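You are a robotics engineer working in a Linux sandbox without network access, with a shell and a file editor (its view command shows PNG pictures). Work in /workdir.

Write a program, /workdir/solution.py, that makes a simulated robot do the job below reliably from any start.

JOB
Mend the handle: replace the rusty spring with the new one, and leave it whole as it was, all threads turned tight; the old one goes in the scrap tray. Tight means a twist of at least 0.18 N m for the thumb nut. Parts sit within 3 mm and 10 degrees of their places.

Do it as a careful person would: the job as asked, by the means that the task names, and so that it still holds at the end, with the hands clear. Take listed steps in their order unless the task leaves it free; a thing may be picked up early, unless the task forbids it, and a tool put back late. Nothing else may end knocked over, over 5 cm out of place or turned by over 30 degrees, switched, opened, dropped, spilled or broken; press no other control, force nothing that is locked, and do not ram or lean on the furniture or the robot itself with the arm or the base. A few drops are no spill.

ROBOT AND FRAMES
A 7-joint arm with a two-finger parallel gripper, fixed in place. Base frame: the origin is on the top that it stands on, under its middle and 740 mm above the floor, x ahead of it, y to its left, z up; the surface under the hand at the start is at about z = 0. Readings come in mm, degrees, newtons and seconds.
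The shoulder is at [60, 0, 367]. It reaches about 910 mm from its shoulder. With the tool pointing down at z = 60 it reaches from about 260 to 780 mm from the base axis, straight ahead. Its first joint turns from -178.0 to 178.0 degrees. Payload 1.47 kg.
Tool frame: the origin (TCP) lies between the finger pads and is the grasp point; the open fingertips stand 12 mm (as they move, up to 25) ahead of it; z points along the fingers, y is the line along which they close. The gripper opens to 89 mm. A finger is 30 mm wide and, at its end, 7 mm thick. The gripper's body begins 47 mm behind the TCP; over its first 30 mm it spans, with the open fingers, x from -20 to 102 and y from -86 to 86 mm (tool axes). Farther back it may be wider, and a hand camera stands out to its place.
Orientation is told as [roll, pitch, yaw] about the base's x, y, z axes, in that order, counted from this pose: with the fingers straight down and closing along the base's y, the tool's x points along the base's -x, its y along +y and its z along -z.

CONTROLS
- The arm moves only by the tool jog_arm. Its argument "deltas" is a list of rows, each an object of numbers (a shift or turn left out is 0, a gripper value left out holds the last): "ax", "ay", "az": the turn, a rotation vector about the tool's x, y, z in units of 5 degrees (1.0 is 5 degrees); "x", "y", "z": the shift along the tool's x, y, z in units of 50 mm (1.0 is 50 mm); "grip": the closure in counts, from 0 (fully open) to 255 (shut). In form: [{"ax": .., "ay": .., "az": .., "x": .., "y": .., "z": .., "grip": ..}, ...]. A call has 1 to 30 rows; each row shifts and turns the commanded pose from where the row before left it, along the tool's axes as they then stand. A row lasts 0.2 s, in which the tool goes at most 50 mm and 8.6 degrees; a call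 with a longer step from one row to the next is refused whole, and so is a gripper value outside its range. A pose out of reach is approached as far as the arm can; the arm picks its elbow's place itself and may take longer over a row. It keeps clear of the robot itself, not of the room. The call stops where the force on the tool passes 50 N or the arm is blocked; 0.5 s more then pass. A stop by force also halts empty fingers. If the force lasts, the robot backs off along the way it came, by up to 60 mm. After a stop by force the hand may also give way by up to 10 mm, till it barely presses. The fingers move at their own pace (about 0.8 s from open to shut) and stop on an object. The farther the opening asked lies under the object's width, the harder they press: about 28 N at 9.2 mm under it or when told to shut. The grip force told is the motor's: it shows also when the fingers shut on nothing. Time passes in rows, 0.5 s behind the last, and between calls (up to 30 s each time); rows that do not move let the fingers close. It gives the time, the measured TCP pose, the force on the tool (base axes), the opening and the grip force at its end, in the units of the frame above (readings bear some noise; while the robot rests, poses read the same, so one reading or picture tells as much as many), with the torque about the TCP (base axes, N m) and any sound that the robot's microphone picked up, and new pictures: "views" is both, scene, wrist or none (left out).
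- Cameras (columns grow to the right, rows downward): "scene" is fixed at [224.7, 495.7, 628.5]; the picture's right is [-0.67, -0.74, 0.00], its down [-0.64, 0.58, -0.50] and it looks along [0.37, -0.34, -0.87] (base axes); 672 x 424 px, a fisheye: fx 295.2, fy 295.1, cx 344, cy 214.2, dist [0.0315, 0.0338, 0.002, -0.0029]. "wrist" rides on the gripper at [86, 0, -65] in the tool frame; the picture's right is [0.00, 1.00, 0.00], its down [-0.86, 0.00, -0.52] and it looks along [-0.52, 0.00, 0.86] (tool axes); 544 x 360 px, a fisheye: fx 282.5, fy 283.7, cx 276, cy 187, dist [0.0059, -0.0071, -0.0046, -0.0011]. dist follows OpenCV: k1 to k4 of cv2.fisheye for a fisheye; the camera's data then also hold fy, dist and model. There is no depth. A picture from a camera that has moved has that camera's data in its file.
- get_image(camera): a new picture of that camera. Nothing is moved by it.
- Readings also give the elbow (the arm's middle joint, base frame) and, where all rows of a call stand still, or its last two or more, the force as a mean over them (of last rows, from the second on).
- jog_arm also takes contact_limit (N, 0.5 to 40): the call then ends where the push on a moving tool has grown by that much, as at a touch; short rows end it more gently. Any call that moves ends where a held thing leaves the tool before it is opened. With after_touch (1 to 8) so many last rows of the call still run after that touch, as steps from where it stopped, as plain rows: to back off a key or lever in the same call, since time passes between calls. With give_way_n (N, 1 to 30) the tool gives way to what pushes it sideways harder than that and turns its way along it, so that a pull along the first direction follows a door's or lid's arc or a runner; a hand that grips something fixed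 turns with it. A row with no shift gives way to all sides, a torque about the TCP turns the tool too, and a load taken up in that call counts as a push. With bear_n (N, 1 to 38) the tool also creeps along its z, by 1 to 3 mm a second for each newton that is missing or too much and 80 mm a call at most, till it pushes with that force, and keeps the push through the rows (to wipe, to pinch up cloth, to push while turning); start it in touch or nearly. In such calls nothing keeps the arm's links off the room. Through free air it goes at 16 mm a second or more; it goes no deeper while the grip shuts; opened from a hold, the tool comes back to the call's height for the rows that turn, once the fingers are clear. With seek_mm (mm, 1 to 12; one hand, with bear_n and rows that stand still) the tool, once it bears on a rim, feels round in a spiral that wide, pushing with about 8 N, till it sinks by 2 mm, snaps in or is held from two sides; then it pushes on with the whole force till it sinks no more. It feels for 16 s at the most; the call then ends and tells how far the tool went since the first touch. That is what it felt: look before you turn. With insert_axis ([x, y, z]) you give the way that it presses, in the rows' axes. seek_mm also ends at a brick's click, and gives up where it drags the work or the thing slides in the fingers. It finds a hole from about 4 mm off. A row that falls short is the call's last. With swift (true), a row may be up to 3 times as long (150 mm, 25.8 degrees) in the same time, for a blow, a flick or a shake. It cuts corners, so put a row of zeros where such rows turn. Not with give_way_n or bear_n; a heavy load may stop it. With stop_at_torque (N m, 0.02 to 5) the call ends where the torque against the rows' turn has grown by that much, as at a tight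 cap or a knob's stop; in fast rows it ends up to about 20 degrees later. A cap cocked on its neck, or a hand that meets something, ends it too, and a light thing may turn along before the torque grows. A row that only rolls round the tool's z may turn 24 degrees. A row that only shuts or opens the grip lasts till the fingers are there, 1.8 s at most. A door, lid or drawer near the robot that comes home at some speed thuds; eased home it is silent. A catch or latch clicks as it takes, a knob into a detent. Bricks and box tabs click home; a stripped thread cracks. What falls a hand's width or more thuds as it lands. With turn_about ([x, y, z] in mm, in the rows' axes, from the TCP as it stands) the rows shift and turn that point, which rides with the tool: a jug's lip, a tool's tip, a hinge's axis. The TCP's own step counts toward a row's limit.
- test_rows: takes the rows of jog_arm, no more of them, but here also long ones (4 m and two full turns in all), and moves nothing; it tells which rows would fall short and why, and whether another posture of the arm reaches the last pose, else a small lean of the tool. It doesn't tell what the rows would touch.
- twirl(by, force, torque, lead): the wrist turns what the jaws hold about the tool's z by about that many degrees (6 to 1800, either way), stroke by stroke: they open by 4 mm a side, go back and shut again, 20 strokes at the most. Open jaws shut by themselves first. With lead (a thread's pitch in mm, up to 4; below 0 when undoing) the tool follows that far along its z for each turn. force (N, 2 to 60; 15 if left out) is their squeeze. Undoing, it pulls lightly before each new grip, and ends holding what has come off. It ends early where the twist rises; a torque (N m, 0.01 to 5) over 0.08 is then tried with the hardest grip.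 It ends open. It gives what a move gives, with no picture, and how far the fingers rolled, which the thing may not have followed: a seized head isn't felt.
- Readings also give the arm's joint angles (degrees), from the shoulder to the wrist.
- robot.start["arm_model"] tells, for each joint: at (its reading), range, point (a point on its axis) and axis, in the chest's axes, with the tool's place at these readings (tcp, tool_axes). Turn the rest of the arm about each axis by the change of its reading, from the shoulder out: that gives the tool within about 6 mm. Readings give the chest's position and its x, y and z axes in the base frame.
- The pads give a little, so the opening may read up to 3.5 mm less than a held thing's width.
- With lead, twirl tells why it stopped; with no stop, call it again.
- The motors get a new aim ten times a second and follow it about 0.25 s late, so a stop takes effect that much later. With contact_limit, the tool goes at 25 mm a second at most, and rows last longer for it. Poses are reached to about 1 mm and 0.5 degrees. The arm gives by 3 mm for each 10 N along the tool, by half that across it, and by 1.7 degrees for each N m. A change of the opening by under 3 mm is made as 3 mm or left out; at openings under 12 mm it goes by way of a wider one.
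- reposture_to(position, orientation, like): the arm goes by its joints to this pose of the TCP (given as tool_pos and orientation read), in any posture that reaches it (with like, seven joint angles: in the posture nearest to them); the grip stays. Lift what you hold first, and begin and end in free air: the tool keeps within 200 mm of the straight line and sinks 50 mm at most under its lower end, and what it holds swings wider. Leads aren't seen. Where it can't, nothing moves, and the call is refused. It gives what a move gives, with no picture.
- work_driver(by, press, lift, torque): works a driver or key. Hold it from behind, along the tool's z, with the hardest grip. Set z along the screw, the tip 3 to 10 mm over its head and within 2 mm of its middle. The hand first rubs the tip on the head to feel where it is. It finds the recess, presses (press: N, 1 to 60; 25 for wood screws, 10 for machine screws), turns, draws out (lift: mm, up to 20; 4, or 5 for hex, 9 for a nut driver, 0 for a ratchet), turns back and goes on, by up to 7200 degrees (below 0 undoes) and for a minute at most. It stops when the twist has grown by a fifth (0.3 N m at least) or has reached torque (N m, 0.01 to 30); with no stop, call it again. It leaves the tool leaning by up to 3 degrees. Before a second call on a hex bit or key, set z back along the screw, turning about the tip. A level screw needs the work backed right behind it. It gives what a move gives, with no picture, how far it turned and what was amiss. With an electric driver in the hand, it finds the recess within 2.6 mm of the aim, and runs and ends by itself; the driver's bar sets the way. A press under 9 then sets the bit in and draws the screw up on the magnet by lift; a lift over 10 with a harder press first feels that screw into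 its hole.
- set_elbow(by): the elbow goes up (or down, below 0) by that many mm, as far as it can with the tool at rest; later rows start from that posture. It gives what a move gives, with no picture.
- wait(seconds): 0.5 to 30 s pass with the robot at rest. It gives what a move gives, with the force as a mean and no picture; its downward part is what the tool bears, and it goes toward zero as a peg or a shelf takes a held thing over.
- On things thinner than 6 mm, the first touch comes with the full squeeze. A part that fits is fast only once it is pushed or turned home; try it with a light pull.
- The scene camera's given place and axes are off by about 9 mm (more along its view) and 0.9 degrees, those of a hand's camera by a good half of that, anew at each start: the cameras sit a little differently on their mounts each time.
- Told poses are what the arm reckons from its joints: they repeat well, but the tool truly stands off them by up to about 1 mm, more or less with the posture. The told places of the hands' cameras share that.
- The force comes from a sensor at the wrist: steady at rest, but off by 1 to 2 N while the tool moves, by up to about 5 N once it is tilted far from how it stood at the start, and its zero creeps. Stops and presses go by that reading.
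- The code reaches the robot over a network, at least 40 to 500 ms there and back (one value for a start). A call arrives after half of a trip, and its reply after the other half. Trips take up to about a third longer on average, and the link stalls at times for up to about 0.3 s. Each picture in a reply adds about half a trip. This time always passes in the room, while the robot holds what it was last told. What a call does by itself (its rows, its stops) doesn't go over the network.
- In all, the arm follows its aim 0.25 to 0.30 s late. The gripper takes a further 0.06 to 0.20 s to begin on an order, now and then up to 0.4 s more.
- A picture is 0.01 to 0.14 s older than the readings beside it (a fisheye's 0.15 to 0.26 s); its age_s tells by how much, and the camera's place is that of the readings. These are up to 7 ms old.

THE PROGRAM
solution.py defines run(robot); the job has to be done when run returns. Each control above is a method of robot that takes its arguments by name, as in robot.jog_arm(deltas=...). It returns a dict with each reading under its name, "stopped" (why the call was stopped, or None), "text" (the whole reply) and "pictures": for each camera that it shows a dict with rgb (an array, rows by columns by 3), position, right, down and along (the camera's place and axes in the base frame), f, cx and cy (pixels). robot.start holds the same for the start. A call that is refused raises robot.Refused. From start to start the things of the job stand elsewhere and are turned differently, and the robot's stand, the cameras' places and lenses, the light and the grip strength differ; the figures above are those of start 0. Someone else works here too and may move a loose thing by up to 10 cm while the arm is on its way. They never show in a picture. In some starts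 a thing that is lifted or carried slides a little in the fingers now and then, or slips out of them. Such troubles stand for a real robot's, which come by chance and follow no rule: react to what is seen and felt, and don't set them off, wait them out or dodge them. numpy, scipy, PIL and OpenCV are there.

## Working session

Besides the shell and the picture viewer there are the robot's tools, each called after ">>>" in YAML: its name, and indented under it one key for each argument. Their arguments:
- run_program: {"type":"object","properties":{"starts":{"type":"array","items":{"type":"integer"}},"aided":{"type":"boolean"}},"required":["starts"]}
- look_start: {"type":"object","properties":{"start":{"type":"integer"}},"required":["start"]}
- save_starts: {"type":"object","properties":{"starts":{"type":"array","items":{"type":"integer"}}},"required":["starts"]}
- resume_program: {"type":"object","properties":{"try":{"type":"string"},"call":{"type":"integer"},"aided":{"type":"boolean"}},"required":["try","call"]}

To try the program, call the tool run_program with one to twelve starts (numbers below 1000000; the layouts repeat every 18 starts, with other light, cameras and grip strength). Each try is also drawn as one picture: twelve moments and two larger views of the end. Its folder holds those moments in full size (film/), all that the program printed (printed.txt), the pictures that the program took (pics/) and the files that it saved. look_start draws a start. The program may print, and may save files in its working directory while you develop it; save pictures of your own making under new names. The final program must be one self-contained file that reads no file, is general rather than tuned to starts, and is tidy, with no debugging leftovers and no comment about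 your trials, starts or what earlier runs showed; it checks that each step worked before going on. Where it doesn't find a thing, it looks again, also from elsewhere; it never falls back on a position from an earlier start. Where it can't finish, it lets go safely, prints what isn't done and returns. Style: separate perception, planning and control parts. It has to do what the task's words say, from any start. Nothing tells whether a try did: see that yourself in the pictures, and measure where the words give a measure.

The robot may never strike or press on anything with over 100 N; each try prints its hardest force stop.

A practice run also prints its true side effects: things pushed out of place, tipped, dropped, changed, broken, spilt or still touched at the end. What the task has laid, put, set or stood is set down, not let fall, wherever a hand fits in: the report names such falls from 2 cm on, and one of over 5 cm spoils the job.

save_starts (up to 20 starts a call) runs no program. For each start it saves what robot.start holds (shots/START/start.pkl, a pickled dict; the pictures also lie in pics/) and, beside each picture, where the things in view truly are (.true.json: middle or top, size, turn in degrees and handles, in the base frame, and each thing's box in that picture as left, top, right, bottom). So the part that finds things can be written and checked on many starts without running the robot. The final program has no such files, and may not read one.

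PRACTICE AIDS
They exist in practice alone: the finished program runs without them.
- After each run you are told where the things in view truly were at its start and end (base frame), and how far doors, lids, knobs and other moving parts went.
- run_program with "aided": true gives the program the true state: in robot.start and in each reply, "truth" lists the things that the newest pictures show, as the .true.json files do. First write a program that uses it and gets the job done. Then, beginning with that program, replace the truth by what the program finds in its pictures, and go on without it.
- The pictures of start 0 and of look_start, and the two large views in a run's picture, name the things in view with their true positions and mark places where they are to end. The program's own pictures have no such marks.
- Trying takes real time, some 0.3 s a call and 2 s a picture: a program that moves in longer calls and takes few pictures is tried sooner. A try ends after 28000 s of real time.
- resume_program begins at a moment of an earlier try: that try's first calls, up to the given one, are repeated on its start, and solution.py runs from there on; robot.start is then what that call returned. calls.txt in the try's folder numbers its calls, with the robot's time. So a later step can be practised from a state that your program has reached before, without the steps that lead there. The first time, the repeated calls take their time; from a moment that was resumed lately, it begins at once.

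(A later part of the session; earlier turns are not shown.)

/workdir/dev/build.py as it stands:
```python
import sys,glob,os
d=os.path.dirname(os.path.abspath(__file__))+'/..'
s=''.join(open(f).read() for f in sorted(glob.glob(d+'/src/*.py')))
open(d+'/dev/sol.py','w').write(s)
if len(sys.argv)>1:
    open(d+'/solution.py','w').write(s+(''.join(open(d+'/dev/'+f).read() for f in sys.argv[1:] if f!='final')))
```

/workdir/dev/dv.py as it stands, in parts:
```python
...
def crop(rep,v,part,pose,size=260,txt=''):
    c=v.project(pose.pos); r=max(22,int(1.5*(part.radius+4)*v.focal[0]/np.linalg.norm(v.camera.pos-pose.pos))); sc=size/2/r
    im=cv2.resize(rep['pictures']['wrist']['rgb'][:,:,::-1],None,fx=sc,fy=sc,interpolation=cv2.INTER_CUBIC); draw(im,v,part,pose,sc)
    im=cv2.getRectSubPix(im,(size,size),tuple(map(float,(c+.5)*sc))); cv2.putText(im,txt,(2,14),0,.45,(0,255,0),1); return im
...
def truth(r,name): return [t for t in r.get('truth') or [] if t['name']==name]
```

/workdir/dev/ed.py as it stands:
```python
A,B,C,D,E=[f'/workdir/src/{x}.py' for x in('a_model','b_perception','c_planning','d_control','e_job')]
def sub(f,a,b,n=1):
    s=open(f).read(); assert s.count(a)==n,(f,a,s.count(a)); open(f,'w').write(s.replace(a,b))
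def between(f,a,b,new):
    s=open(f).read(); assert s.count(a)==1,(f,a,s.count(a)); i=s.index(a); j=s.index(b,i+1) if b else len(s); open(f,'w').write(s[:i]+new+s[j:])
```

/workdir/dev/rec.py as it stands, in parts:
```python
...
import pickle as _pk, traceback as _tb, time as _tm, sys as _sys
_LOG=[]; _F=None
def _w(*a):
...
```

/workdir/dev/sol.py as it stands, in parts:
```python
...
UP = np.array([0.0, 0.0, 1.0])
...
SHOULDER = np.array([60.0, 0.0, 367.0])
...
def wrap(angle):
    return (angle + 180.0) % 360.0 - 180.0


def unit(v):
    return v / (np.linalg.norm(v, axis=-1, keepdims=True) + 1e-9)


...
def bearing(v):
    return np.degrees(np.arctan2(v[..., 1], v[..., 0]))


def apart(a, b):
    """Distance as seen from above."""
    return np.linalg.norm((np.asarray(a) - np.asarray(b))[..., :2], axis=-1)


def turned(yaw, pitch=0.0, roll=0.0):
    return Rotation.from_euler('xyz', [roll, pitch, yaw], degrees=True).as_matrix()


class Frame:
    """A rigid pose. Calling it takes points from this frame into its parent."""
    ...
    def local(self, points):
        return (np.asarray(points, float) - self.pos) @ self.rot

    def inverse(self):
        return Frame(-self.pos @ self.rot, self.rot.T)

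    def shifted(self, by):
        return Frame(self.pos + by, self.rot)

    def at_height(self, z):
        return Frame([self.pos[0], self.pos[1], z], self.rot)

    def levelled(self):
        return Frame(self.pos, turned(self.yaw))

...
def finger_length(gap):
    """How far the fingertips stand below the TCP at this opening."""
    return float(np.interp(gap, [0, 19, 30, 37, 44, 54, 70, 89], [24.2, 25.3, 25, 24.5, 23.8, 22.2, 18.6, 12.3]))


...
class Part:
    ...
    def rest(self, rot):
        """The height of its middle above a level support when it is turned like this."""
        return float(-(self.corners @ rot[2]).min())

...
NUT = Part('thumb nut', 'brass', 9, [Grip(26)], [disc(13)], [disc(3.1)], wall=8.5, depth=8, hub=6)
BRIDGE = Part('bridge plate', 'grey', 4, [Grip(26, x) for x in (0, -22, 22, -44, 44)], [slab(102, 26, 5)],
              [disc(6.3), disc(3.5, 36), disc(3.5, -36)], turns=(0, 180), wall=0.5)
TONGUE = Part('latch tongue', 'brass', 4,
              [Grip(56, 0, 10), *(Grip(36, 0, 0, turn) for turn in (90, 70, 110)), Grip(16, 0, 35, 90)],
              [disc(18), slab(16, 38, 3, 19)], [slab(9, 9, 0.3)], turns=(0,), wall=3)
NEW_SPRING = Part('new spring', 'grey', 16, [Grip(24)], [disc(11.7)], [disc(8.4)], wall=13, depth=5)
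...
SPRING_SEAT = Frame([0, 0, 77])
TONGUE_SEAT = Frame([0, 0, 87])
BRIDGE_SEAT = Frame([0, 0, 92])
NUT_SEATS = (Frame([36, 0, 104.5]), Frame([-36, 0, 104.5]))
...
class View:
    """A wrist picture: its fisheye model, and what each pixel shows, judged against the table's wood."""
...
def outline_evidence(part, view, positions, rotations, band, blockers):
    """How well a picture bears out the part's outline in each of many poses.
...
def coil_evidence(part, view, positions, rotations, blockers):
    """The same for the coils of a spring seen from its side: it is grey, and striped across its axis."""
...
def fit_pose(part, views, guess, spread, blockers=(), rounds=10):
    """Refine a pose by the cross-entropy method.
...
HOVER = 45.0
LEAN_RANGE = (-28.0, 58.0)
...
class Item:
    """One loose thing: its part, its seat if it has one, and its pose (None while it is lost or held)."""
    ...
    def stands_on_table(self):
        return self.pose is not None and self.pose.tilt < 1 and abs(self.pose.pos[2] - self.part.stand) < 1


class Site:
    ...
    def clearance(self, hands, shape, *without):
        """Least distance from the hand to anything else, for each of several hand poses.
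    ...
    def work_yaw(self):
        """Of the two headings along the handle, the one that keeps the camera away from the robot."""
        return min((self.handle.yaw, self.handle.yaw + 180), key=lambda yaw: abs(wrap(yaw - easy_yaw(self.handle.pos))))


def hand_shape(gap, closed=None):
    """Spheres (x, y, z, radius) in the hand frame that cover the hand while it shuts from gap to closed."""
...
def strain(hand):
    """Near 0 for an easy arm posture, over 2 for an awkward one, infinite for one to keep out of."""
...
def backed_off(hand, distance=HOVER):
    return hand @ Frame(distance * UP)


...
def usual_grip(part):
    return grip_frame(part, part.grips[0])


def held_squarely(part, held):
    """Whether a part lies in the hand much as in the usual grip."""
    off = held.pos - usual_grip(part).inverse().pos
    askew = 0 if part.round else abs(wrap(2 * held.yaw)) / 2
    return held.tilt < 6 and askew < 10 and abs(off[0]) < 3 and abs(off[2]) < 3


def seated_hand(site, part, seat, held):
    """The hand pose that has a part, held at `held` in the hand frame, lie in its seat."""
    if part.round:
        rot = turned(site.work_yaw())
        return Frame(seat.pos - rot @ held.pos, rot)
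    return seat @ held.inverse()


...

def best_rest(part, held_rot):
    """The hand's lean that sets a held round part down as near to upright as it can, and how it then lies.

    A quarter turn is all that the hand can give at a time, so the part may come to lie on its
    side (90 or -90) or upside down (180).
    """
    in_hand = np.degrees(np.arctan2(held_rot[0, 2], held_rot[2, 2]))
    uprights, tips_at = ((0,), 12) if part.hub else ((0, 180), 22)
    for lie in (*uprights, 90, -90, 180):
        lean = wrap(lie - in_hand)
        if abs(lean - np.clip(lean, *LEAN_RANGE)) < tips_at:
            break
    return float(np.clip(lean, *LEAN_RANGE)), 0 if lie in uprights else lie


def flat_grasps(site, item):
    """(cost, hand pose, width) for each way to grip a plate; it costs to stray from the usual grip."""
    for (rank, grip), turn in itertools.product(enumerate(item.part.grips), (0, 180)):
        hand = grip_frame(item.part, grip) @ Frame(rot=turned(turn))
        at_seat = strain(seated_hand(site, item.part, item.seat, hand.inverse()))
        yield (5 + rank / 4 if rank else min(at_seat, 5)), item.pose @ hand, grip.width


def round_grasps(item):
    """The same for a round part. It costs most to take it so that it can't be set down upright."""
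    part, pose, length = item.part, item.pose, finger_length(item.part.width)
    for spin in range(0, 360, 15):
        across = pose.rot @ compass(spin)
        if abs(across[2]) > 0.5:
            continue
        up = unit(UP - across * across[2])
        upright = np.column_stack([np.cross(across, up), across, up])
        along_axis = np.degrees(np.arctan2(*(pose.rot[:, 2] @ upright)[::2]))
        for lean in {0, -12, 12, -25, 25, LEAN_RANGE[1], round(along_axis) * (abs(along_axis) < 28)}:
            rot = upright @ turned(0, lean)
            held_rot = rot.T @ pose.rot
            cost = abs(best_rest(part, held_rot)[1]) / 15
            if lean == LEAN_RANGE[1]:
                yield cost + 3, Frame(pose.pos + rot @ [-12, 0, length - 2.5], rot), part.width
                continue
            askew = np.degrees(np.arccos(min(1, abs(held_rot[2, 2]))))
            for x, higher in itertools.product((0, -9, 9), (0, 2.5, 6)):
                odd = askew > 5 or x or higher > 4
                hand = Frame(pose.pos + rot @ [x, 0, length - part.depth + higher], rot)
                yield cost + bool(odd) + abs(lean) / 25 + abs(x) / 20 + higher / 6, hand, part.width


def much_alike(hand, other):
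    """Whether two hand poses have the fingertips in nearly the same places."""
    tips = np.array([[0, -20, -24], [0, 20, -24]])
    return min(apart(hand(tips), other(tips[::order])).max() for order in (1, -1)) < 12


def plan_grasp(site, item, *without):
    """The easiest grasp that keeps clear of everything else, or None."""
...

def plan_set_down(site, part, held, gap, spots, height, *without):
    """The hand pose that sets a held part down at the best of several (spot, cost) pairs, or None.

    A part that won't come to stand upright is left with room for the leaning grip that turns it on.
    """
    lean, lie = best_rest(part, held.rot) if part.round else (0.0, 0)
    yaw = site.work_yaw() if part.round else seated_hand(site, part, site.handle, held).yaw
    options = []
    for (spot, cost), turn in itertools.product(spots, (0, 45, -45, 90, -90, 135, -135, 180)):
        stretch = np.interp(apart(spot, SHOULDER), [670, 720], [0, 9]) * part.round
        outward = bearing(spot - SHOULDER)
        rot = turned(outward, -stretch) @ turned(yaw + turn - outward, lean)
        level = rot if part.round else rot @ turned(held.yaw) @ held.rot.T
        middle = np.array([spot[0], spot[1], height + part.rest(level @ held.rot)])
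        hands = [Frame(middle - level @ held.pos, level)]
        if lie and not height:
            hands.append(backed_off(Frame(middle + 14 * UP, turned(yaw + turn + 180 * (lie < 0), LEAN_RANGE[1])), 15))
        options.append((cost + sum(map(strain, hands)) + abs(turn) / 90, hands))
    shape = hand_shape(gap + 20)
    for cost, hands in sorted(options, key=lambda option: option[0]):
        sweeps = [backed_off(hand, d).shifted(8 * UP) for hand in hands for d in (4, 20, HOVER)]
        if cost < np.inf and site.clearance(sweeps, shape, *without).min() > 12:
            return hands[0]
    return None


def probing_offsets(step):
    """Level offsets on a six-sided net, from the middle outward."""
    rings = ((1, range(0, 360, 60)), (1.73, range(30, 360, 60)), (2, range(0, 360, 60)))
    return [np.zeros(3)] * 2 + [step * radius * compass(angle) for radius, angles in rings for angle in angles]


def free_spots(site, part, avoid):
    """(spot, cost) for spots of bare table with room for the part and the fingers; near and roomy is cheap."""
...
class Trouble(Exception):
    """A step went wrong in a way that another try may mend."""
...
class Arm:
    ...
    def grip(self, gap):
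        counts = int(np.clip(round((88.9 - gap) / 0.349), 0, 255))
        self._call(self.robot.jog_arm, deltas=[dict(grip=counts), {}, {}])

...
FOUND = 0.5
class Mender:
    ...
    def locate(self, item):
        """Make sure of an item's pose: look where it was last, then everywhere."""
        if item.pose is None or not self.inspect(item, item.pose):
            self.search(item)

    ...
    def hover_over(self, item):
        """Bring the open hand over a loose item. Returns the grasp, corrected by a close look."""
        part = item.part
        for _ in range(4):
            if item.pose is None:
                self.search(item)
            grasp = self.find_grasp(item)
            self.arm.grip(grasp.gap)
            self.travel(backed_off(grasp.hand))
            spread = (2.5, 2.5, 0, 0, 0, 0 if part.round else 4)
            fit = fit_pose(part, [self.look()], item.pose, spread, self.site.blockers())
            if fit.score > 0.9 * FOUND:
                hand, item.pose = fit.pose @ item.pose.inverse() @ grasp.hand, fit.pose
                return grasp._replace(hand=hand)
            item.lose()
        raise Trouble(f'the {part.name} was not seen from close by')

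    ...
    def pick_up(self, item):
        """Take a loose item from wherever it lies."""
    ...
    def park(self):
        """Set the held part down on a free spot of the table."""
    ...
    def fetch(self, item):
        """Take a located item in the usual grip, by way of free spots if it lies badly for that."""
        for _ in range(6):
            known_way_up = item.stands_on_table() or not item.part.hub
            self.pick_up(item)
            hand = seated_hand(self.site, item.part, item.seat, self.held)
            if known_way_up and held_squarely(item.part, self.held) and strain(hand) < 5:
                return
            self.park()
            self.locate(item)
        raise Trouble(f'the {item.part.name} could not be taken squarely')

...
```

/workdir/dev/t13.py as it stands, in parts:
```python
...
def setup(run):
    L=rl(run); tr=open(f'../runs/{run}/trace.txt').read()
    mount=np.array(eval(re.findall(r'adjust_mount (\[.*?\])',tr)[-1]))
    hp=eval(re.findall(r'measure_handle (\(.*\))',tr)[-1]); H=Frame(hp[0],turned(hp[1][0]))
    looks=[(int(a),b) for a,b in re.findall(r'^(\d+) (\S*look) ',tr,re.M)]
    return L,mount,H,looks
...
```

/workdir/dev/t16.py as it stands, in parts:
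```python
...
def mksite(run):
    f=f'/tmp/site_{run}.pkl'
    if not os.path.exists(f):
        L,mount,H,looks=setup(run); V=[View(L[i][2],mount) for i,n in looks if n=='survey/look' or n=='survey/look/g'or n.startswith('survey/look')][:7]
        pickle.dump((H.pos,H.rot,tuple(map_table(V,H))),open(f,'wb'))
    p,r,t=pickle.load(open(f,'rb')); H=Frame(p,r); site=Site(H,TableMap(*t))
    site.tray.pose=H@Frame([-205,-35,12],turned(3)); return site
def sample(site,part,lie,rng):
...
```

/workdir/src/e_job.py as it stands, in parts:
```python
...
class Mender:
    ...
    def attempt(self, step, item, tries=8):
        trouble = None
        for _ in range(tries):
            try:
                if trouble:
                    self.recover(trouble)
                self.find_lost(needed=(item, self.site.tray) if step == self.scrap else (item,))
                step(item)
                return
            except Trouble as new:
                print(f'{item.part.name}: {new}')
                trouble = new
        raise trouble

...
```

```bash
cd /workdir && grep -n INJECT runs/022_start41/trace.txt | tail -2; n=$(grep -n INJECT runs/022_start41/trace.txt | tail -1 | cut -d: -f1); sed -n "$((n+1))p" runs/022_start41/trace.txt | cut -c1-30; awk -v n=$n 'NR>n' runs/022_start41/trace.txt | grep -E '#|clasp' | grep -v ' n7 ' | head -50 | cut -c1-190
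```

```text
423:   # INJECT rusty spring
511:   # INJECT new spring
422 fit_spring/fetch/park/set_
   # fit_pose new spring n3 ([299.8, -29.9, 70.7], [-126.5, 28.8, 37.6]) d[-0.3, 0.2, -0.4] s0.38 0.2s
   # fit_pose new spring n3 ([253.8, 133.6, 7.5], [-134.8, 3.7, -0.2]) d[0.0, -0.1, -0.0] s0.71 0.2s
   # fit_pose new spring n3 ([253.7, 133.6, 7.5], [-130.0, 1.4, -1.3]) d[-0.0, 0.0, -0.0] s0.72 0.2s
   # plan_grasp (([257.6, 136.1, 30.2], [-146.6, -12.0, 0.0]), 40) 0.1s
   # fit_pose new spring n1 ([254.2, 134.0, 8.0], [-86.6, 0.0, 0.0]) d[0.5, 0.4, 0.0] s0.70 0.1s
466 fit_spring/fetch/pick_up/clasp/grip/g t1275 [257.8, 136.3, 30.4] [-0.2, -12.1, -146.6] F [0.2, 0.3, 0.4] g 22.4 j [80, 24, -32, 158, 51, 20, -36]  
   # plan_set_down ([245.9, 142.3, 30.4], [-135.1, -12.1, 0.0]) 0.1s
   # fit_pose new spring n3 ([242.4, 138.6, 7.8], [-73.8, 0.8, 7.7]) d[-0.3, -0.0, -0.2] s0.71 0.3s
   # plan_grasp (([246.1, 141.5, 30.2], [-143.1, -12.0, -0.0]), 40) 0.2s
   # fit_pose new spring n1 ([242.5, 139.3, 8.0], [-158.1, 0.0, 0.0]) d[0.1, 0.6, 0.0] s0.73 0.1s
485 fit_spring/fetch/pick_up/clasp/grip/g t1307 [247.0, 142.0, 30.4] [0.0, -12.0, -143.0] F [0.2, 0.0, 0.3] g 23.1 j [84, 24, -33, 159, 52, 20, -37]  
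   # plan_set_down ([246.9, 142.6, 30.4], [-135.1, -12.0, 0.0]) 0.2s
   # fit_pose new spring n3 ([242.9, 138.1, 7.5], [-150.1, 4.6, -5.0]) d[0.0, -0.0, 0.1] s0.68 0.2s
   # plan_grasp (([246.9, 140.6, 30.2], [-147.5, -12.0, -0.0]), 40) 0.1s
   # fit_pose new spring n1 ([243.9, 138.4, 8.0], [-102.5, 0.0, 0.0]) d[1.0, 0.3, 0.0] s0.72 0.1s
504 fit_spring/fetch/pick_up/clasp/grip/g t1340 [247.7, 141.3, 29.3] [-0.1, -12.0, -147.5] F [0.5, -0.2, 0.6] g 24.1 j [156, -30, -136, 158, -63, 26, 48]  
   # plan_set_down ([245.9, 142.9, 29.3], [-135.1, -12.0, 0.0]) 0.1s
   # fit_pose new spring n3 ([241.7, 138.8, 7.6], [-89.7, 1.6, 0.2]) d[0.1, 0.0, 0.0] s0.71 0.3s
   # plan_grasp (([245.4, 141.6, 30.2], [-142.5, -12.0, 0.0]), 40) 0.1s
   # fit_pose new spring n1 ([242.3, 139.1, 8.0], [-97.5, 0.0, 0.0]) d[0.6, 0.3, 0.0] s0.73 0.1s
524 fit_spring/fetch/pick_up/clasp/grip/g t1374 [246.4, 142.1, 29.8] [0.2, -11.9, -142.6] F [0.7, -0.3, 0.0] g 24.1 j [155, -30, -134, 158, -65, 28, 46]  
   # plan_set_down ([246.6, 142.7, 29.8], [-135.1, -11.9, 0.0]) 0.1s
   # fit_pose new spring n3 ([242.2, 138.2, 7.6], [-90.0, 0.1, -0.1]) d[-0.1, 0.0, -0.1] s0.71 0.3s
   # plan_grasp (([245.7, 141.4, 30.2], [-137.9, -12.0, 0.0]), 40) 0.1s
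   # fit_pose new spring n1 ([242.6, 138.8, 8.0], [-47.9, 0.0, 0.0]) d[0.4, 0.6, 0.0] s0.74 0.2s
543 fit_spring/fetch/pick_up/clasp/grip/g t1406 [245.8, 142.4, 30.7] [0.3, -11.7, -138.0] F [0.4, 0.0, 0.4] g 23.7 j [155, -30, -134, 158, -67, 28, 44]  
   # plan_set_down ([246.0, 142.9, 30.8], [-135.1, -11.7, 0.0]) 0.1s
   # fit_pose new spring n3 ([241.9, 139.0, 7.1], [-44.1, 1.9, 0.7]) d[0.1, -0.0, 0.0] s0.71 0.2s
   # plan_grasp (([245.4, 142.1, 30.2], [-138.5, -12.0, 0.0]), 40) 0.1s
   # fit_pose new spring n1 ([242.6, 139.5, 8.0], [-63.5, 0.0, 0.0]) d[0.7, 0.5, 0.0] s0.74 0.1s
562 fit_spring/fetch/pick_up/clasp/grip/g t1438 [246.3, 142.4, 30.1] [0.0, -11.9, -138.6] F [0.6, -0.1, -0.1] g 23.7 j [156, -30, -134, 158, -66, 28, 44]  
   # plan_set_down ([246.3, 142.4, 30.1], [-135.1, -11.9, 0.0]) 0.1s
   # fit_pose new spring n3 ([243.0, 139.6, 7.7], [-58.2, 2.1, -0.9]) d[-0.0, 0.1, -0.0] s0.70 0.2s
   # fit_pose new spring n3 ([243.1, 139.3, 7.4], [-33.5, 1.4, -0.6]) d[0.1, 0.1, 0.1] s0.68 0.3s
   # plan_grasp (([246.9, 142.0, 30.2], [-144.6, -12.0, 0.0]), 40) 0.1s
   # fit_pose new spring n1 ([243.5, 139.7, 8.0], [-9.6, 0.0, 0.0]) d[0.4, 0.4, 0.0] s0.74 0.1s
587 fit_spring/fetch/pick_up/clasp/grip/g t1484 [247.5, 142.3, 30.7] [0.1, -11.7, -144.7] F [0.4, 0.3, -0.1] g 22.4 j [154, -31, -134, 158, -66, 28, 48]  
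   # plan_set_down ([246.4, 142.5, 30.7], [-135.1, -11.7, 0.0]) 0.1s
   # fit_pose new spring n3 ([242.9, 139.0, 7.2], [-1.9, 1.2, 0.6]) d[-0.0, 0.0, -0.0] s0.70 0.2s
   # plan_grasp (([247.0, 141.3, 30.2], [-150.0, -12.0, 0.0]), 40) 0.1s
   # fit_pose new spring n1 ([243.6, 139.2, 8.0], [-30.0, 0.0, 0.0]) d[0.7, 0.3, 0.0] s0.70 0.1s
608 fit_spring/fetch/pick_up/clasp/grip/g t1518 [247.1, 142.0, 29.7] [-0.4, -12.0, -149.5] F [0.3, 0.2, 0.1] g 23.7 j [155, -30, -136, 158, -63, 26, 50]  
   # plan_set_down ([245.4, 142.9, 29.8], [-135.1, -12.0, 0.0]) 0.1s
   # fit_pose new spring n3 ([241.9, 138.3, 7.6], [-15.4, 0.4, -0.5]) d[0.0, -0.1, 0.0] s0.69 0.2s
   # plan_grasp (([245.6, 141.2, 30.2], [-142.2, -12.0, 0.0]), 40) 0.1s
   # fit_pose new spring n1 ([242.3, 138.7, 8.0], [37.8, 0.0, 0.0]) d[0.4, 0.4, 0.0] s0.72 0.1s
629 fit_spring/fetch/pick_up/clasp/grip/g t1552 [245.8, 142.0, 30.2] [0.0, -11.5, -142.1] F [0.8, 0.2, 0.6] g 24.1 j [154, -30, -134, 158, -66, 28, 46]  
   # plan_set_down ([245.9, 143.0, 30.2], [-135.1, -11.5, 0.0]) 0.2s
   # fit_pose new spring n3 ([242.8, 139.8, 7.9], [44.7, 1.8, 0.9]) d[-0.0, -0.0, 0.1] s0.68 0.2s
   # plan_grasp (([246.7, 142.4, 30.2], [-146.7, -12.0, 0.0]), 40) 0.1s
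```

```bash
cd /workdir && for s in 50 42; do n=$(grep -n INJECT runs/022_start$s/trace.txt | tail -1 | cut -d: -f1); echo == $s; awk -v n=$n 'NR>n' runs/022_start$s/trace.txt | grep -E '#|clasp|hover_over/look' | grep -v ' n7 ' | head -16 | cut -c1-190; done; echo == 49;  tail -42 runs/022_start49/trace.txt | grep -v ' n7 ' | cut -c1-200
```

```text
== 50
   # fit_pose new spring n3 ([240.6, -282.4, 72.7], [-172.4, 24.4, 43.7]) d[-0.4, 0.7, 0.0] s0.37 0.2s
   # fit_pose new spring n3 ([366.1, -423.1, 9.6], [60.2, 86.9, -4.7]) d[0.2, -0.1, -1.1] s0.60 0.3s
   # fit_pose new spring n3 ([366.0, -423.1, 10.2], [13.3, 86.3, -57.9]) d[-0.1, -0.1, -0.1] s0.63 0.3s
   # plan_grasp (([370.6, -409.6, 35.4], [-108.7, -12.0, 0.0]), 40) 0.2s
195 fit_spring/fetch/pick_up/hover_over/look/g t837 [373.6, -400.7, 79.2] [-0.3, -11.8, -108.8] F [-2.2, -0.6, 0.2] g 40.1 j [77, -52, -123, 118, -77, 52, -69] {'views': 'wrist'} 
   # fit_pose new spring n1 ([365.5, -424.9, 11.7], [0.0, 90.0, -71.3]) d[-0.5, -1.9, 0.0] s0.37 0.1s
   # fit_pose new spring n3 ([241.0, -285.3, 71.4], [175.9, -30.2, 9.9]) d[-0.1, 0.1, -0.5] s0.34 0.6s
   # fit_pose new spring n3 ([365.5, -422.5, 9.7], [91.4, 86.4, 22.5]) d[-0.2, 0.3, -0.6] s0.61 0.3s
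   # plan_grasp (([370.6, -409.3, 35.4], [-111.2, -12.0, 0.0]), 40) 0.2s
225 fit_spring/fetch/pick_up/hover_over/look/g t912 [373.4, -400.9, 79.3] [-0.1, -11.9, -111.2] F [-1.7, -0.3, 0.2] g 39.5 j [75, -54, -120, 118, -79, 55, -66] {'views': 'wrist'} 
   # fit_pose new spring n1 ([364.5, -424.6, 11.7], [0.0, 90.0, -68.8]) d[-1.0, -2.1, 0.0] s0.37 0.1s
   # fit_pose new spring n3 ([241.3, -282.2, 70.5], [-175.7, 23.6, 41.9]) d[0.8, 0.4, -1.6] s0.17 0.3s
   # fit_pose new spring n3 ([365.6, -422.7, 9.5], [69.7, 85.9, 3.6]) d[-0.1, 0.2, -0.5] s0.61 0.3s
   # plan_grasp (([371.4, -409.6, 35.4], [-113.8, -12.0, 0.0]), 40) 0.1s
255 fit_spring/fetch/pick_up/hover_over/look/g t986 [374.7, -400.7, 79.4] [-0.3, -11.8, -113.9] F [-2.2, -0.8, 0.6] g 40.1 j [74, -57, -117, 117, -80, 59, -64] {'views': 'wrist'} 
   # fit_pose new spring n1 ([366.1, -424.8, 11.7], [0.0, 90.0, -66.2]) d[0.5, -2.1, 0.0] s0.38 0.1s
== 42
   # fit_pose new spring n3 ([513.3, 184.5, 74.8], [-3.6, -13.5, 44.0]) d[0.0, 0.1, -0.0] s0.36 0.2s
   # fit_pose new spring n3 ([549.2, 320.5, 10.9], [169.5, 85.6, 36.1]) d[-0.6, 0.2, -0.9] s0.61 0.3s
   # fit_pose new spring n3 ([551.7, 322.7, 11.7], [162.6, 85.6, 28.3]) d[0.7, 0.9, 0.7] s0.60 0.4s
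   # plan_grasp (([557.3, 308.2, 34.6], [137.4, -11.6, -15.3]), 33) 0.4s
194 fit_spring/fetch/pick_up/hover_over/look/g t838 [555.2, 293.2, 77.0] [-15.2, -11.4, 137.2] F [-0.1, 0.7, 0.6] g 32.7 j [20, 39, 8, 112, 29, 22, 44] {'views': 'wrist'} 
   # fit_pose new spring n1 ([549.5, 322.8, 11.7], [0.0, 90.0, -134.2]) d[-2.3, 0.1, 0.0] s0.42 0.1s
   # fit_pose new spring n3 ([513.1, 184.8, 74.3], [-1.8, -12.6, 46.5]) d[0.0, 0.6, -0.2] s0.24 0.3s
   # fit_pose new spring n3 ([550.2, 321.0, 11.4], [88.0, 85.0, 136.1]) d[-0.1, 0.1, 0.4] s0.62 0.3s
   # plan_grasp (([555.2, 306.3, 34.6], [135.2, -11.6, -15.3]), 40) 0.2s
225 fit_spring/fetch/pick_up/hover_over/look/g t918 [553.3, 291.6, 77.0] [-15.5, -11.7, 135.4] F [0.0, 0.1, 0.3] g 39.9 j [22, 38, 7, 112, 32, 22, 44] {'views': 'wrist'} 
   # fit_pose new spring n1 ([549.6, 323.4, 11.7], [0.0, 90.0, -132.0]) d[-0.6, 2.4, 0.0] s0.43 0.1s
   # fit_pose new spring n3 ([514.4, 186.6, 73.1], [-12.9, -43.4, 26.2]) d[3.4, 1.5, -0.6] s0.22 0.3s
   # fit_pose new spring n3 ([551.3, 321.7, 12.4], [117.1, 86.6, -15.2]) d[-0.1, 0.4, 0.6] s0.61 0.3s
   # plan_grasp (([556.3, 307.0, 34.6], [135.5, -11.6, -15.3]), 40) 0.1s
256 fit_spring/fetch/pick_up/hover_over/look/g t996 [554.3, 292.1, 76.7] [-15.2, -11.8, 135.3] F [0.4, 0.0, 0.2] g 40.3 j [25, 38, 3, 111, 36, 23, 41] {'views': 'wrist'} 
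   # fit_pose new spring n1 ([549.7, 323.2, 11.7], [0.0, 90.0, -132.3]) d[-1.5, 1.5, 0.0] s0.43 0.1s
== 49
371 find_lost/search/travel/move/g t1203 [182.5, 450.3, 224.3] [0.2, -0.4, -70.3] F [-0.4, -0.1, 0.2] g 88.9 j [102, 8, -27, 126, 5, 47, -38]  
372 find_lost/search/look/g t1204 [182.5, 449.9, 224.3] [0.2, -0.3, -70.4] F [-0.4, 0.0, 0.3] g 88.9 j [102, 8, -27, 126, 5, 47, -38] {'views': 'wrist'} 
373 find_lost/search/travel/move/g t1206 [182.9, 339.4, 204.4] [0.3, 0.2, -39.7] F [-0.8, 0.2, 0.4] g 88.9 j [104, -11, -34, 149, -10, 40, -63]  
374 find_lost/search/look/g t1206 [183.0, 339.8, 204.4] [0.1, 0.1, -39.9] F [-1.0, 0.1, 0.1] g 88.9 j [104, -11, -34, 149, -9, 40, -63] {'views': 'wrist'} 
375 find_lost/search/travel/move/g t1209 [182.7, 339.7, 204.3] [0.1, 0.1, 24.9] F [-0.9, 0.1, 0.0] g 88.9 j [111, -12, -42, 149, -12, 41, -126]  
376 find_lost/search/look/g t1210 [182.9, 339.6, 204.2] [0.2, 0.1, 24.9] F [-0.9, 0.2, 0.0] g 88.9 j [111, -12, -42, 149, -12, 41, -126] {'views': 'wrist'} 
377 find_lost/search/inspect/travel/move/g t1226 [170.7, 560.8, 148.5] [0.2, 0.2, -156.2] F [-1.0, 0.6, 0.1] g 88.9 j [111, 39, -37, 102, 30, 49, 36]  
378 find_lost/search/inspect/look/g t1227 [170.6, 560.7, 148.9] [0.2, 0.3, -156.0] F [-1.0, 0.3, 0.1] g 88.9 j [111, 39, -37, 102, 30, 49, 36] {'views': 'wrist'} 
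379 find_lost/search/inspect/travel/move/g t1230 [170.2, 560.6, 149.9] [0.1, -0.1, -101.2] F [-0.9, 0.3, 0.1] g 88.9 j [102, 36, -27, 103, 21, 47, -13]  
380 find_lost/search/inspect/look/g t1231 [169.8, 560.8, 150.0] [0.1, -0.1, -101.3] F [-0.8, 0.3, 0.1] g 88.9 j [102, 36, -27, 103, 21, 47, -13] {'views': 'wrist'} 
381 find_lost/search/inspect/travel/move/g t1233 [169.9, 561.0, 150.4] [0.0, -0.1, -46.3] F [-0.8, 0.0, 0.3] g 88.9 j [93, 33, -16, 103, 12, 45, -63]  
382 find_lost/search/inspect/look/g t1235 [170.7, 560.7, 150.1] [-0.1, -0.1, -46.2] F [-0.9, 0.2, 0.2] g 88.9 j [93, 33, -16, 103, 12, 45, -63] {'views': 'wrist'} 
   # fit_pose rusty spring n3 ([169.5, 557.8, 15.9], [-97.9, 85.3, -140.1]) d[0.1, 0.1, 0.4] s0.69 0.3s
   # plan_grasp (([162.5, 561.2, 42.5], [49.0, -24.1, -16.5]), 40) 0.3s
   # plan_grasp (([162.5, 561.2, 42.5], [49.0, -24.1, -16.5]), 40) 0.2s
383 scrap/take/pick_up/hover_over/grip/g t1239 [170.6, 560.7, 150.1] [0.0, -0.1, -46.2] F [-0.9, 0.1, 0.1] g 40.2 j [93, 33, -16, 103, 12, 45, -63]  
384 scrap/take/pick_up/hover_over/travel/move/g t1243 [141.4, 555.7, 82.2] [-16.3, -24.2, 49.3] F [-1.0, 1.3, -0.1] g 40.2 j [106, 40, -19, 111, -36, 29, -103]  
385 scrap/take/pick_up/hover_over/look/g t1244 [141.3, 555.7, 82.0] [-16.2, -24.1, 49.0] F [-0.6, 1.5, 0.0] g 40.2 j [106, 40, -19, 111, -35, 29, -103] {'views': 'wrist'} 
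   # fit_pose rusty spring n1 ([170.7, 558.3, 15.9], [0.0, 90.0, 137.9]) d[1.3, 0.5, 0.0] s0.63 0.1s
386 scrap/take/pick_up/settle/move/g t1246 [147.3, 557.6, 72.5] [-16.3, -24.1, 49.0] F [-1.0, 1.1, 0.0] g 40.2 j [105, 41, -19, 110, -36, 28, -103]  
387 scrap/take/pick_up/feel_down/move/g t1248 [161.2, 560.8, 47.7] [-16.2, -24.1, 49.0] F [-0.9, 1.3, 0.0] g 40.2 j [104, 46, -20, 108, -35, 25, -103] {'contact_limit': 6} 
388 scrap/take/pick_up/feel_down/move/g t1249 [163.9, 561.5, 42.2] [-16.3, -24.0, 49.0] F [-0.9, 1.4, -0.3] g 40.2 j [104, 47, -20, 108, -35, 24, -103] {'contact_limit': 3} 
389 scrap/take/pick_up/clasp/grip/g t1251 [163.6, 561.5, 42.0] [-16.5, -24.1, 48.8] F [-0.8, 1.3, 0.0] g 23.1 j [104, 47, -20, 108, -35, 25, -103]  
390 scrap/take/pick_up/rise/move/g t1253 [142.1, 556.7, 81.6] [-16.6, -23.7, 48.9] F [-0.7, 1.3, -0.5] g 23.1 j [106, 40, -18, 111, -34, 30, -104]  
   # plan_set_down ([118.1, 551.2, 19.8], [-179.8, 58.0, 0.0]) 0.0s
391 scrap/travel/move/g t1260 [124.4, 552.3, 132.2] [-4.4, 36.1, -118.7] F [-1.5, 1.9, 0.1] g 23.1 j [74, 35, 25, 126, 64, -31, -41]  
392 scrap/travel/move/g t1263 [118.2, 549.0, 150.8] [0.2, 58.2, -179.7] F [-0.9, 2.2, -0.3] g 23.1 j [101, 90, 22, 26, 103, -94, -59]  
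393 scrap/travel/move t1264 [116.6, 550.2, 150.3] [-0.6, 58.1, 180.0] F [-0.6, 2.3, -0.3] g 23.1 j [100, 88, 24, 30, 102, -94, -57] {'by': 150} out of reach, approached as far as the arm can: row 1
394 scrap/look/g t1266 [118.9, 550.6, 149.9] [-0.6, 58.1, 179.8] F [-0.8, 2.3, -0.3] g 23.1 j [100, 89, 24, 29, 102, -94, -57] {'views': 'wrist'} 
   # fit_pose scrap tray n1 ([156.6, 548.2, 12.0], [29.0, 0.0, 0.0]) d[-1.8, -1.4, 0.0] s0.25 0.1s
   # plan_set_down None 0.8s
   # plan_set_down None 0.7s
   # INJECT rusty spring
395 _gu2/give_up/move/g t1269 [119.5, 549.6, 145.4] [-0.5, 58.1, 179.8] F [-1.0, 2.1, -0.2] g 23.1 j [101, 90, 24, 26, 101, -94, -58] {'contact_limit': 4} out of reach, approached as far as the arm ca
396 _gu2/give_up/move/g t1271 [119.6, 549.6, 145.4] [-0.5, 58.2, 179.8] F [-1.0, 2.1, -0.2] g 23.1 j [101, 90, 24, 26, 101, -94, -58]  
```

```bash
cd /workdir && s=21; n=$(grep -n INJECT runs/022_start$s/trace.txt | tail -1 | cut -d: -f1); awk -v n=$n 'NR>n' runs/022_start$s/trace.txt | grep -E '#|clasp|hover_over/look|give_up' | grep -v ' n7 ' | head -30 | cut -c1-190; cd dev; cat > t24.py <<'EOF'
from t13 import *
ims=[]
for run,i,P in (('022_start50',195,Frame([366,-423.1,11.7],turned(71,90))),('022_start42',225,Frame([550.2,321.5,11.7],turned(-48,90)))):
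    L,mount,H,looks=setup(run); v=View(L[i][2],mount); print(truth(L[i][2],'new spring'))
    f=fit_pose(NEW_SPRING,[v],P,(2.5,2.5,0,0,0,0)); 
    for Q in (P,f.pose):
        print(np.ravel(outline_evidence(NEW_SPRING,v,Q.pos[None],Q.rot[None],.9,())),np.ravel(coil_evidence(NEW_SPRING,v,Q.pos[None],Q.rot[None],())),unit(Q.local(v.camera.pos)))
        ims.append(crop(L[i][2],v,NEW_SPRING,Q,350))
cv2.imwrite('/tmp/a.png',np.hstack(ims))
EOF
python3 t24.py
```

```text
   # fit_pose thumb nut n3 ([442.7, -284.4, 108.1], [-35.1, 85.4, -59.1]) d[-0.5, -0.4, 0.2] s0.20 0.2s
   # fit_pose thumb nut n3 ([594.3, -124.5, 13.0], [-72.8, 84.9, -110.9]) d[0.1, -0.0, 0.1] s0.88 0.2s
   # fit_pose thumb nut n3 ([594.7, -124.6, 13.2], [-100.5, 86.9, 41.4]) d[0.0, 0.0, -0.0] s0.88 0.2s
   # plan_grasp (([594.7, -124.6, 30.1], [-141.9, 0.0, 0.0]), 42) 0.1s
502 fit_nut/fetch/pick_up/hover_over/look/g t1518 [594.9, -123.8, 75.5] [-0.3, 0.3, -141.9] F [0.1, 1.0, -1.3] g 42.9 j [6, 40, -20, 108, 24, 36, -67] {'views': 'wrist'} 
   # fit_pose thumb nut n1 ([594.4, -124.4, 13.0], [0.0, 90.0, 141.9]) d[-0.3, 0.2, 0.0] s0.95 0.1s
508 fit_nut/fetch/pick_up/clasp/grip/g t1527 [594.5, -124.2, 29.9] [0.0, 0.4, -141.8] F [0.1, 0.9, -1.3] g 25.3 j [4, 46, -17, 107, 25, 31, -68]  
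   # plan_set_down ([570.2, -163.5, 29.9], [90.0, 0.4, 0.0]) 0.5s
   # fit_pose thumb nut n3 ([571.2, -163.5, 13.3], [88.1, 88.6, -0.6]) d[-0.0, 0.0, 0.0] s0.89 0.3s
   # plan_grasp (([571.1, -164.4, 32.3], [-91.3, -25.0, 0.0]), 42) 0.2s
523 fit_nut/fetch/pick_up/hover_over/look/g t1558 [571.5, -145.0, 72.9] [-0.1, -24.9, -91.2] F [0.2, 0.4, -1.2] g 42.5 j [23, 42, -33, 116, -8, 26, -84] {'views': 'wrist'} 
   # fit_pose thumb nut n1 ([570.8, -163.1, 13.0], [0.0, 90.0, -88.7]) d[-0.4, 0.3, 0.0] s0.89 0.1s
529 fit_nut/fetch/pick_up/clasp/grip/g t1566 [571.3, -164.6, 32.7] [-0.1, -24.7, -91.2] F [0.3, 0.9, -1.0] g 24.9 j [18, 48, -30, 114, -8, 21, -85]  
   # plan_set_down None 2.3s
   # plan_set_down None 4.4s
   # plan_set_down None 3.8s
   # plan_set_down None 3.7s
   # plan_set_down None 3.5s
   # plan_set_down None 2.4s
   # plan_set_down None 2.2s
   # plan_set_down None 2.3s
533 _gu2/give_up/move/g t1598 [572.3, -125.8, 32.5] [-0.1, -24.7, -91.2] F [-0.7, 1.0, -0.1] g 24.9 j [22, 47, -30, 115, -8, 23, -80] {'contact_limit': 4} stopped in row 26: the force on the
534 _gu2/give_up/release/grip/g t1600 [571.9, -126.8, 32.6] [-0.1, -24.7, -91.2] F [-0.2, 1.1, -1.5] g 38.1 j [22, 47, -30, 115, -8, 23, -80]  
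535 _gu2/give_up/release/rise/move/g t1602 [572.1, -107.7, 73.4] [-0.1, -24.7, -91.2] F [0.3, 0.8, -0.9] g 38.1 j [26, 41, -31, 117, -10, 28, -79]  
536 _gu2/give_up/withdraw/move/g t1603 [571.1, -107.3, 240.4] [0.0, -24.6, -91.2] F [-0.1, 0.4, -1.2] g 38.1 j [33, 19, -39, 116, -17, 49, -82]  
[{'name': 'new spring', 'centre': [366.0, -423.0, 11.0], 'size': [24.0, 24.0, 16.0], 'yaw': -26.0, 'tilt': 90, 'foot_top_z': [-5.0, 27.0]}]
[ 19.8 132.  132. ] [15.7 42.5 42.5] [-0.7  0.   0.7]
[ 47. 132. 132.] [16.4 40.6 40.6] [-0.7  0.   0.7]
[{'name': 'new spring', 'centre': [551.0, 321.0, 11.0], 'size': [24.0, 24.0, 16.0], 'yaw': 44.0, 'tilt': 90, 'foot_top_z': [-5.0, 27.0]}]
[ 39.8 133.  133. ] [ 8.5 37.5 37.5] [-0.6 -0.2  0.7]
[ 56.2 133.  133. ] [15.6 36.1 36.1] [-0.6 -0.2  0.7]
```

View /tmp/a.png

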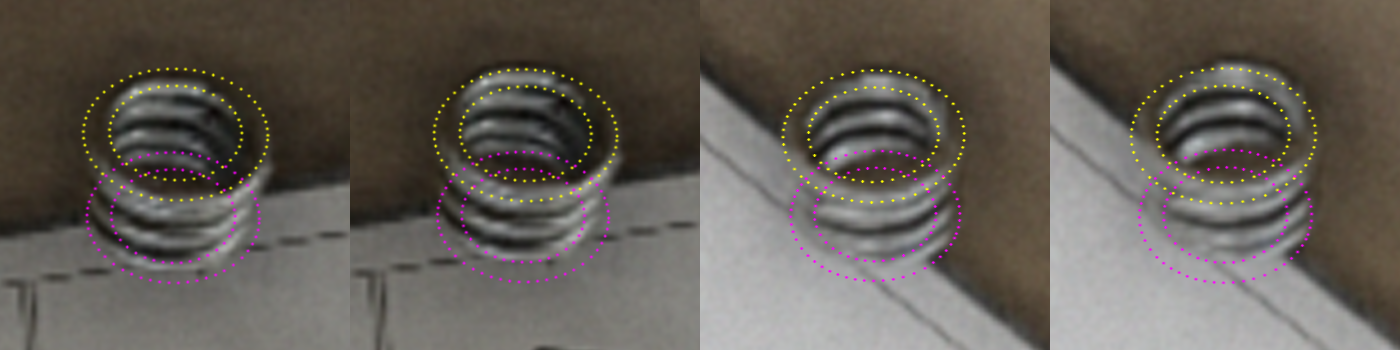

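```bash
cd /workdir && cat > /tmp/e.py <<'EOF'
import sys; sys.path.insert(0,'/workdir/dev')
from ed import *
between(C,'def best_rest','def flat_grasps','''def best_rest(part, held):
    """The hand's lean that sets a held round part down as near to upright as it can, and how it then lies.

    A quarter turn is all that the hand can give at a time, and the fingertips have to stay above
    the table, so the part may come to lie on its side (90 or -90) or upside down (180).
    """
    in_hand = np.degrees(np.arctan2(held.rot[0, 2], held.rot[2, 2]))
    tips = np.array([[x, 0, -finger_length(part.width)] for x in (-15, 15)]) - held.pos
    uprights, tips_at = ((0,), 12) if part.hub else ((0, 180), 22)
    for lie in (*uprights, 90, -90, 180):
        needed = wrap(lie - in_hand)
        lean = float(np.clip(needed, *LEAN_RANGE))
        rot = turned(0, lean)
        if abs(needed - lean) < tips_at and (tips @ rot[2]).min() + part.rest(rot @ held.rot) > -2:
            return lean, 0 if lie in uprights else lie
    return 0.0, 180


''')
between(C,"            held_rot = rot.T @ pose.rot\n","def much_alike",'''            askew = np.degrees(np.arccos(min(1, abs(rot[:, 2] @ pose.rot[:, 2]))))
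            steep = lean == LEAN_RANGE[1]
            for x, higher in [(-12, part.depth - 2.5)] if steep else itertools.product((0, -9, 9), (0, 2.5, 6)):
                hand = Frame(pose.pos + rot @ [x, 0, length - part.depth + higher], rot)
                odd = askew > 5 or x or higher > 4
                cost = 3 * bool(odd) + (2 if steep else abs(lean) / 25 + abs(x) / 20 + higher / 6)
                yield cost + abs(best_rest(part, hand.inverse() @ pose)[1]) / 15, hand, part.width


''')
between(C,'def plan_set_down','def probing_offsets','''def set_down_options(site, part, held, spots, height, lean, lie):
    """(cost, hand poses) for each spot and heading: the pose that lets go and, on the table, the one of the next grip."""
    yaw = site.work_yaw() if part.round else seated_hand(site, part, site.handle, held).yaw
    for (spot, cost), turn in itertools.product(spots, (0, 45, -45, 90, -90, 135, -135, 180)):
        stretch = np.interp(apart(spot, SHOULDER), [670, 720], [0, 9]) * part.round
        outward = bearing(spot - SHOULDER)
        rot = turned(outward, -stretch) @ turned(yaw + turn - outward, lean)
        level = rot if part.round else rot @ turned(held.yaw) @ held.rot.T
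        middle = np.array([spot[0], spot[1], height + part.rest(level @ held.rot)])
        hands = [Frame(middle - level @ held.pos, level)]
        if lie and not height:
            hands.append(backed_off(Frame(middle + 14 * UP, turned(yaw + turn + 180 * (lie < 0), LEAN_RANGE[1])), 15))
        elif abs(lean) > 5 and not height:
            hands.append(Frame(middle, turned(yaw + turn)) @ usual_grip(part))
        yield cost + sum(map(strain, hands)) + abs(turn) / 90, hands


def plan_set_down(site, part, held, gap, spots, height, *without):
    """The hand pose that sets a held part down at the best of several (spot, cost) pairs, or None.

    On the table, a round part is turned as far toward upright as there is room for.
    """
    best, shape = best_rest(part, held) if part.round else (0.0, 0), hand_shape(gap + 20)
    for lean, lie in dict.fromkeys([best, (0.0, 0)][bool(height and abs(best[0]) > 30):]):
        options = set_down_options(site, part, held, spots, height, lean, lie)
        for cost, hands in sorted(options, key=lambda option: option[0]):
            sweeps = [backed_off(hand, d).shifted(8 * UP) for hand in hands for d in (4, 20, HOVER)]
            if cost < np.inf and site.clearance(sweeps, shape, *without).min() > 12:
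                return hands[0]
    return None


''')
sub(E,"            if fit.score > 0.9 * FOUND:\n","            if fit.score > (0.45 if item.pose.tilt < 45 else 0.3):\n")
between(E,"            known_way_up = item.stands_on_table()","        raise Trouble(f'the {item.part.name} could not be taken squarely')",'''            spot, standing = item.pose.pos, item.stands_on_table()
            self.pick_up(item)
            hand = seated_hand(self.site, item.part, item.seat, self.held)
            if (standing or not item.part.hub) and held_squarely(item.part, self.held) and strain(hand) < 5:
                return
            if standing:
                self.bad_spots.append(spot)
            self.park()
            self.locate(item)
''')
EOF
python3 /tmp/e.py && python3 dev/build.py && cat dev/t16.py
```

```text
from t13 import *
import sys
def mksite(run):
    f=f'/tmp/site_{run}.pkl'
    if not os.path.exists(f):
        L,mount,H,looks=setup(run); V=[View(L[i][2],mount) for i,n in looks if n=='survey/look' or n=='survey/look/g'or n.startswith('survey/look')][:7]
        pickle.dump((H.pos,H.rot,tuple(map_table(V,H))),open(f,'wb'))
    p,r,t=pickle.load(open(f,'rb')); H=Frame(p,r); site=Site(H,TableMap(*t))
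    site.tray.pose=H@Frame([-205,-35,12],turned(3)); return site
def sample(site,part,lie,rng):
    H=site.handle
    while True:
        u,v=rng.uniform(-140,140),rng.uniform(-125,95); rot=turned(rng.uniform(0,360),lie)
        base=8 if abs(u)<104 and abs(v)<41 else 0
        pose=H@Frame([u,v,base+part.rest(rot)],rot); c=pose(part.corners); c=np.vstack([c,pose(part.rim)])
        if any((np.abs(b.frame.local(c))<b.half-.3).all(1).any() for b in site.boxes(site.new_spring)) or site.before_leaflet(c).min()<0: continue
        if abs(u)<75 and abs(v)<24: continue
        return pose
if __name__=='__main__':
    rng=np.random.default_rng(0); N=int(sys.argv[2])
    for run in sys.argv[1].split(','):
        site=mksite(run); print(run,site.handle.pos,round(site.handle.yaw),'leaflet',site.table.leaflet_foot[[80,100,120]])
        for part,lie in ((NUT,0),(NUT,180),(NUT,90),(NEW_SPRING,90),(TONGUE,0),(BRIDGE,0)):
            it=Item(part,site.handle@NUT_SEATS[0]); bad=[]
            for k in range(N):
                it.pose=sample(site,part,lie,rng)
                if plan_grasp(site,it) is None and not ('plan_drag' in globals() and plan_drag(site,it)): bad.append(np.round(site.handle.local(it.pose.pos)[:2]).astype(int).tolist())
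            print('  ',part.name,lie,len(bad),'/',N,str(bad[:12]).replace(' ',''))
```

```bash
cd /workdir/dev && cat > t25.py <<'EOF'
from t16 import *
import warnings; warnings.simplefilter('ignore')
rng=np.random.default_rng(1); N=int(sys.argv[2])
for run in sys.argv[1].split(','):
    site=mksite(run); out=[]
    H=site.handle
    for part,lie in ((NUT,180),(NUT,90),(NEW_SPRING,90),(NEW_SPRING,0),(TONGUE,0),(BRIDGE,0)):
        it=Item(part,{NUT:H@NUT_SEATS[0],NEW_SPRING:H@SPRING_SEAT,TONGUE:H@TONGUE_SEAT,BRIDGE:H@BRIDGE_SEAT}[part]); res=[]
        for k in range(N):
            it.pose=sample(site,part,lie,rng); bad=[]; s=''
            for n in range(7):
                g=plan_grasp(site,it)
                if g is None: s+='G'; break
                standing=it.stands_on_table(); held=g.hand.inverse()@it.pose
                if (standing or not part.hub) and held_squarely(part,held) and strain(seated_hand(site,part,it.seat,held))<5: s+='.'; break
                if standing: bad.append(it.pose.pos)
                h=plan_set_down(site,part,held,g.width,free_spots(site,part,bad),0)
                if h is None: s+='S'; break
                p=h@held; t=p.tilt
                if part.round:
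                    if not part.hub and t>150: t=0
                    st=min((0,90,180),key=lambda a:abs(a-t)); s+={0:'u',90:'s',180:'d'}[st]+('?' if abs(st-t)>22 else '')
                    rot=turned(bearing(p.rot[:,2]),st); it.pose=Frame(p.pos,rot).at_height(part.rest(rot))
                else: s+='u'; it.pose=p.levelled().at_height(part.stand)
            res.append(s)
        out.append(f'{part.name[:3]}{lie}: '+' '.join(res))
    print(run,H.pos[:2].round(),' | '.join(out),flush=True)
EOF
(timeout 550 python3 t25.py 022_start41,022_start49,022_start50,017_start35,017_start28 4 > /tmp/o1 2>&1 & timeout 550 python3 t25.py 022_start21,022_start42,022_start52,017_start19,017_start26 4 > /tmp/o2 2>&1; wait); cat /tmp/o1 /tmp/o2
```

```text
022_start41 [299. -30.] thu180: S G S S | thu90: S S S S | new90: G G S S | new0: . . S G | lat0: G . G S | bri0: . S . .
022_start49 [183. 340.] thu180: S S S S | thu90: G S S S | new90: G S G S | new0: S . . . | lat0: . S S G | bri0: . . . .
022_start50 [ 240. -283.] thu180: S S S S | thu90: G S S G | new90: S S S S | new0: G . . S | lat0: S G . . | bri0: G . S S
017_start35 [546. 217.] thu180: G G dsu. su. | thu90: su. G su. su. | new90: u. u. u. u. | new0: . . . u. | lat0: u. u. . u. | bri0: . . u. u.
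017_start28 [ 490. -231.] thu180: G dsu. su. G | thu90: G u. su. G | new90: u. u. G G | new0: . . u. u. | lat0: G . G u. | bri0: . . . u.
022_start21 [ 490. -283.] thu180: S S S S | thu90: S S S S | new90: G G S S | new0: . . . S | lat0: S G . . | bri0: S S S .
022_start42 [510. 183.] thu180: S S G S | thu90: S S G G | new90: S S S S | new0: S . S . | lat0: S G G . | bri0: . . . .
022_start52 [370. 111.] thu180: S S S S | thu90: S S S G | new90: S S S S | new0: . . . . | lat0: S G . G | bri0: . . S G
017_start19 [ 340. -183.] thu180: dssu. dssu. ssu. dssu. | thu90: su. su. u. su. | new90: su. G G u. | new0: u. . G . | lat0: . . u. G | bri0: . . . .
017_start26 [283. 290.] thu180: su. G su. su. | thu90: su. u. G su. | new90: u. u. u. su. | new0: G . u. . | lat0: u. . . . | bri0: G u. . G
```

```bash
cd /workdir/dev && sed -i "s|(\\\\S\*look) '|(\\\\S*look)(?:/g)? '|" t13.py && grep -n 'looks=' t13.py | head -1; rm -f /tmp/site_022*; (timeout 550 python3 t25.py 022_start41,022_start49,022_start50 6 > /tmp/o1 2>&1 & timeout 550 python3 t25.py 022_start21,022_start42,022_start52 6 > /tmp/o2 2>&1; wait); cat /tmp/o1 /tmp/o2
```

```text
7:    looks=[(int(a),b) for a,b in re.findall(r'^(\d+) (\S*look)(?:/g)? ',tr,re.M)]
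022_start41 [299. -30.] thu180: G G ssu. dssu. ssu. ssu. | thu90: su. su. G G su. G | new90: u. u. u. su. su. su. | new0: u. u. u. u. u. . | lat0: G G u. u. G G | bri0: . u. G u. G .
022_start49 [183. 340.] thu180: G su. G su. su. su. | thu90: su. G su. su. su. G | new90: su. u. u. u. u. u. | new0: . . . . . u. | lat0: u. G u. G G G | bri0: u. G u. u. u. G
022_start50 [ 240. -283.] thu180: ssu. ssu. ssu. ssu. dssu. ssu. | thu90: su. u. su. su. su. u. | new90: u. u. u. u. u. u. | new0: G G . . u. u. | lat0: G G G u. u. u. | bri0: u. G u. . G .
022_start21 [ 490. -283.] thu180: G su. su. dsu. dsu. su. | thu90: su. su. su. G G su. | new90: u. u. u. u. su. u. | new0: u. . . u. . u. | lat0: . u. . G u. u. | bri0: . . . u. u. G
022_start42 [510. 183.] thu180: dsu. dsu. G su. G su. | thu90: u. u. su. su. u. su. | new90: u. u. su. u. u. u. | new0: . . . . . . | lat0: u. . . G u. u. | bri0: u. G . u. u. u.
022_start52 [370. 111.] thu180: G dssu. G ssu. ssu. dssu. | thu90: su. su. su. su. su. su. | new90: u. u. u. u. u. u. | new0: . G G . . u. | lat0: G G G u. u. u. | bri0: u. G u. . G .
```

```bash
cd /workdir && sed -i 's/^_LOG=\[\]; _F=None/import warnings as _wn; _wn.filterwarnings("ignore",message="Gimbal")\n_LOG=[]; _F=None/' dev/rec.py && sed -i 's/    except Trouble as new:/    except Trouble as new:/' src/e_job.py && python3 dev/build.py rec.py drop.py && rm -rf runs/015_* runs/014_*/log.pkl && df -h /workdir | tail -1
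```

```text
/dev/vda        252G  3.9G   78G   5% /
```

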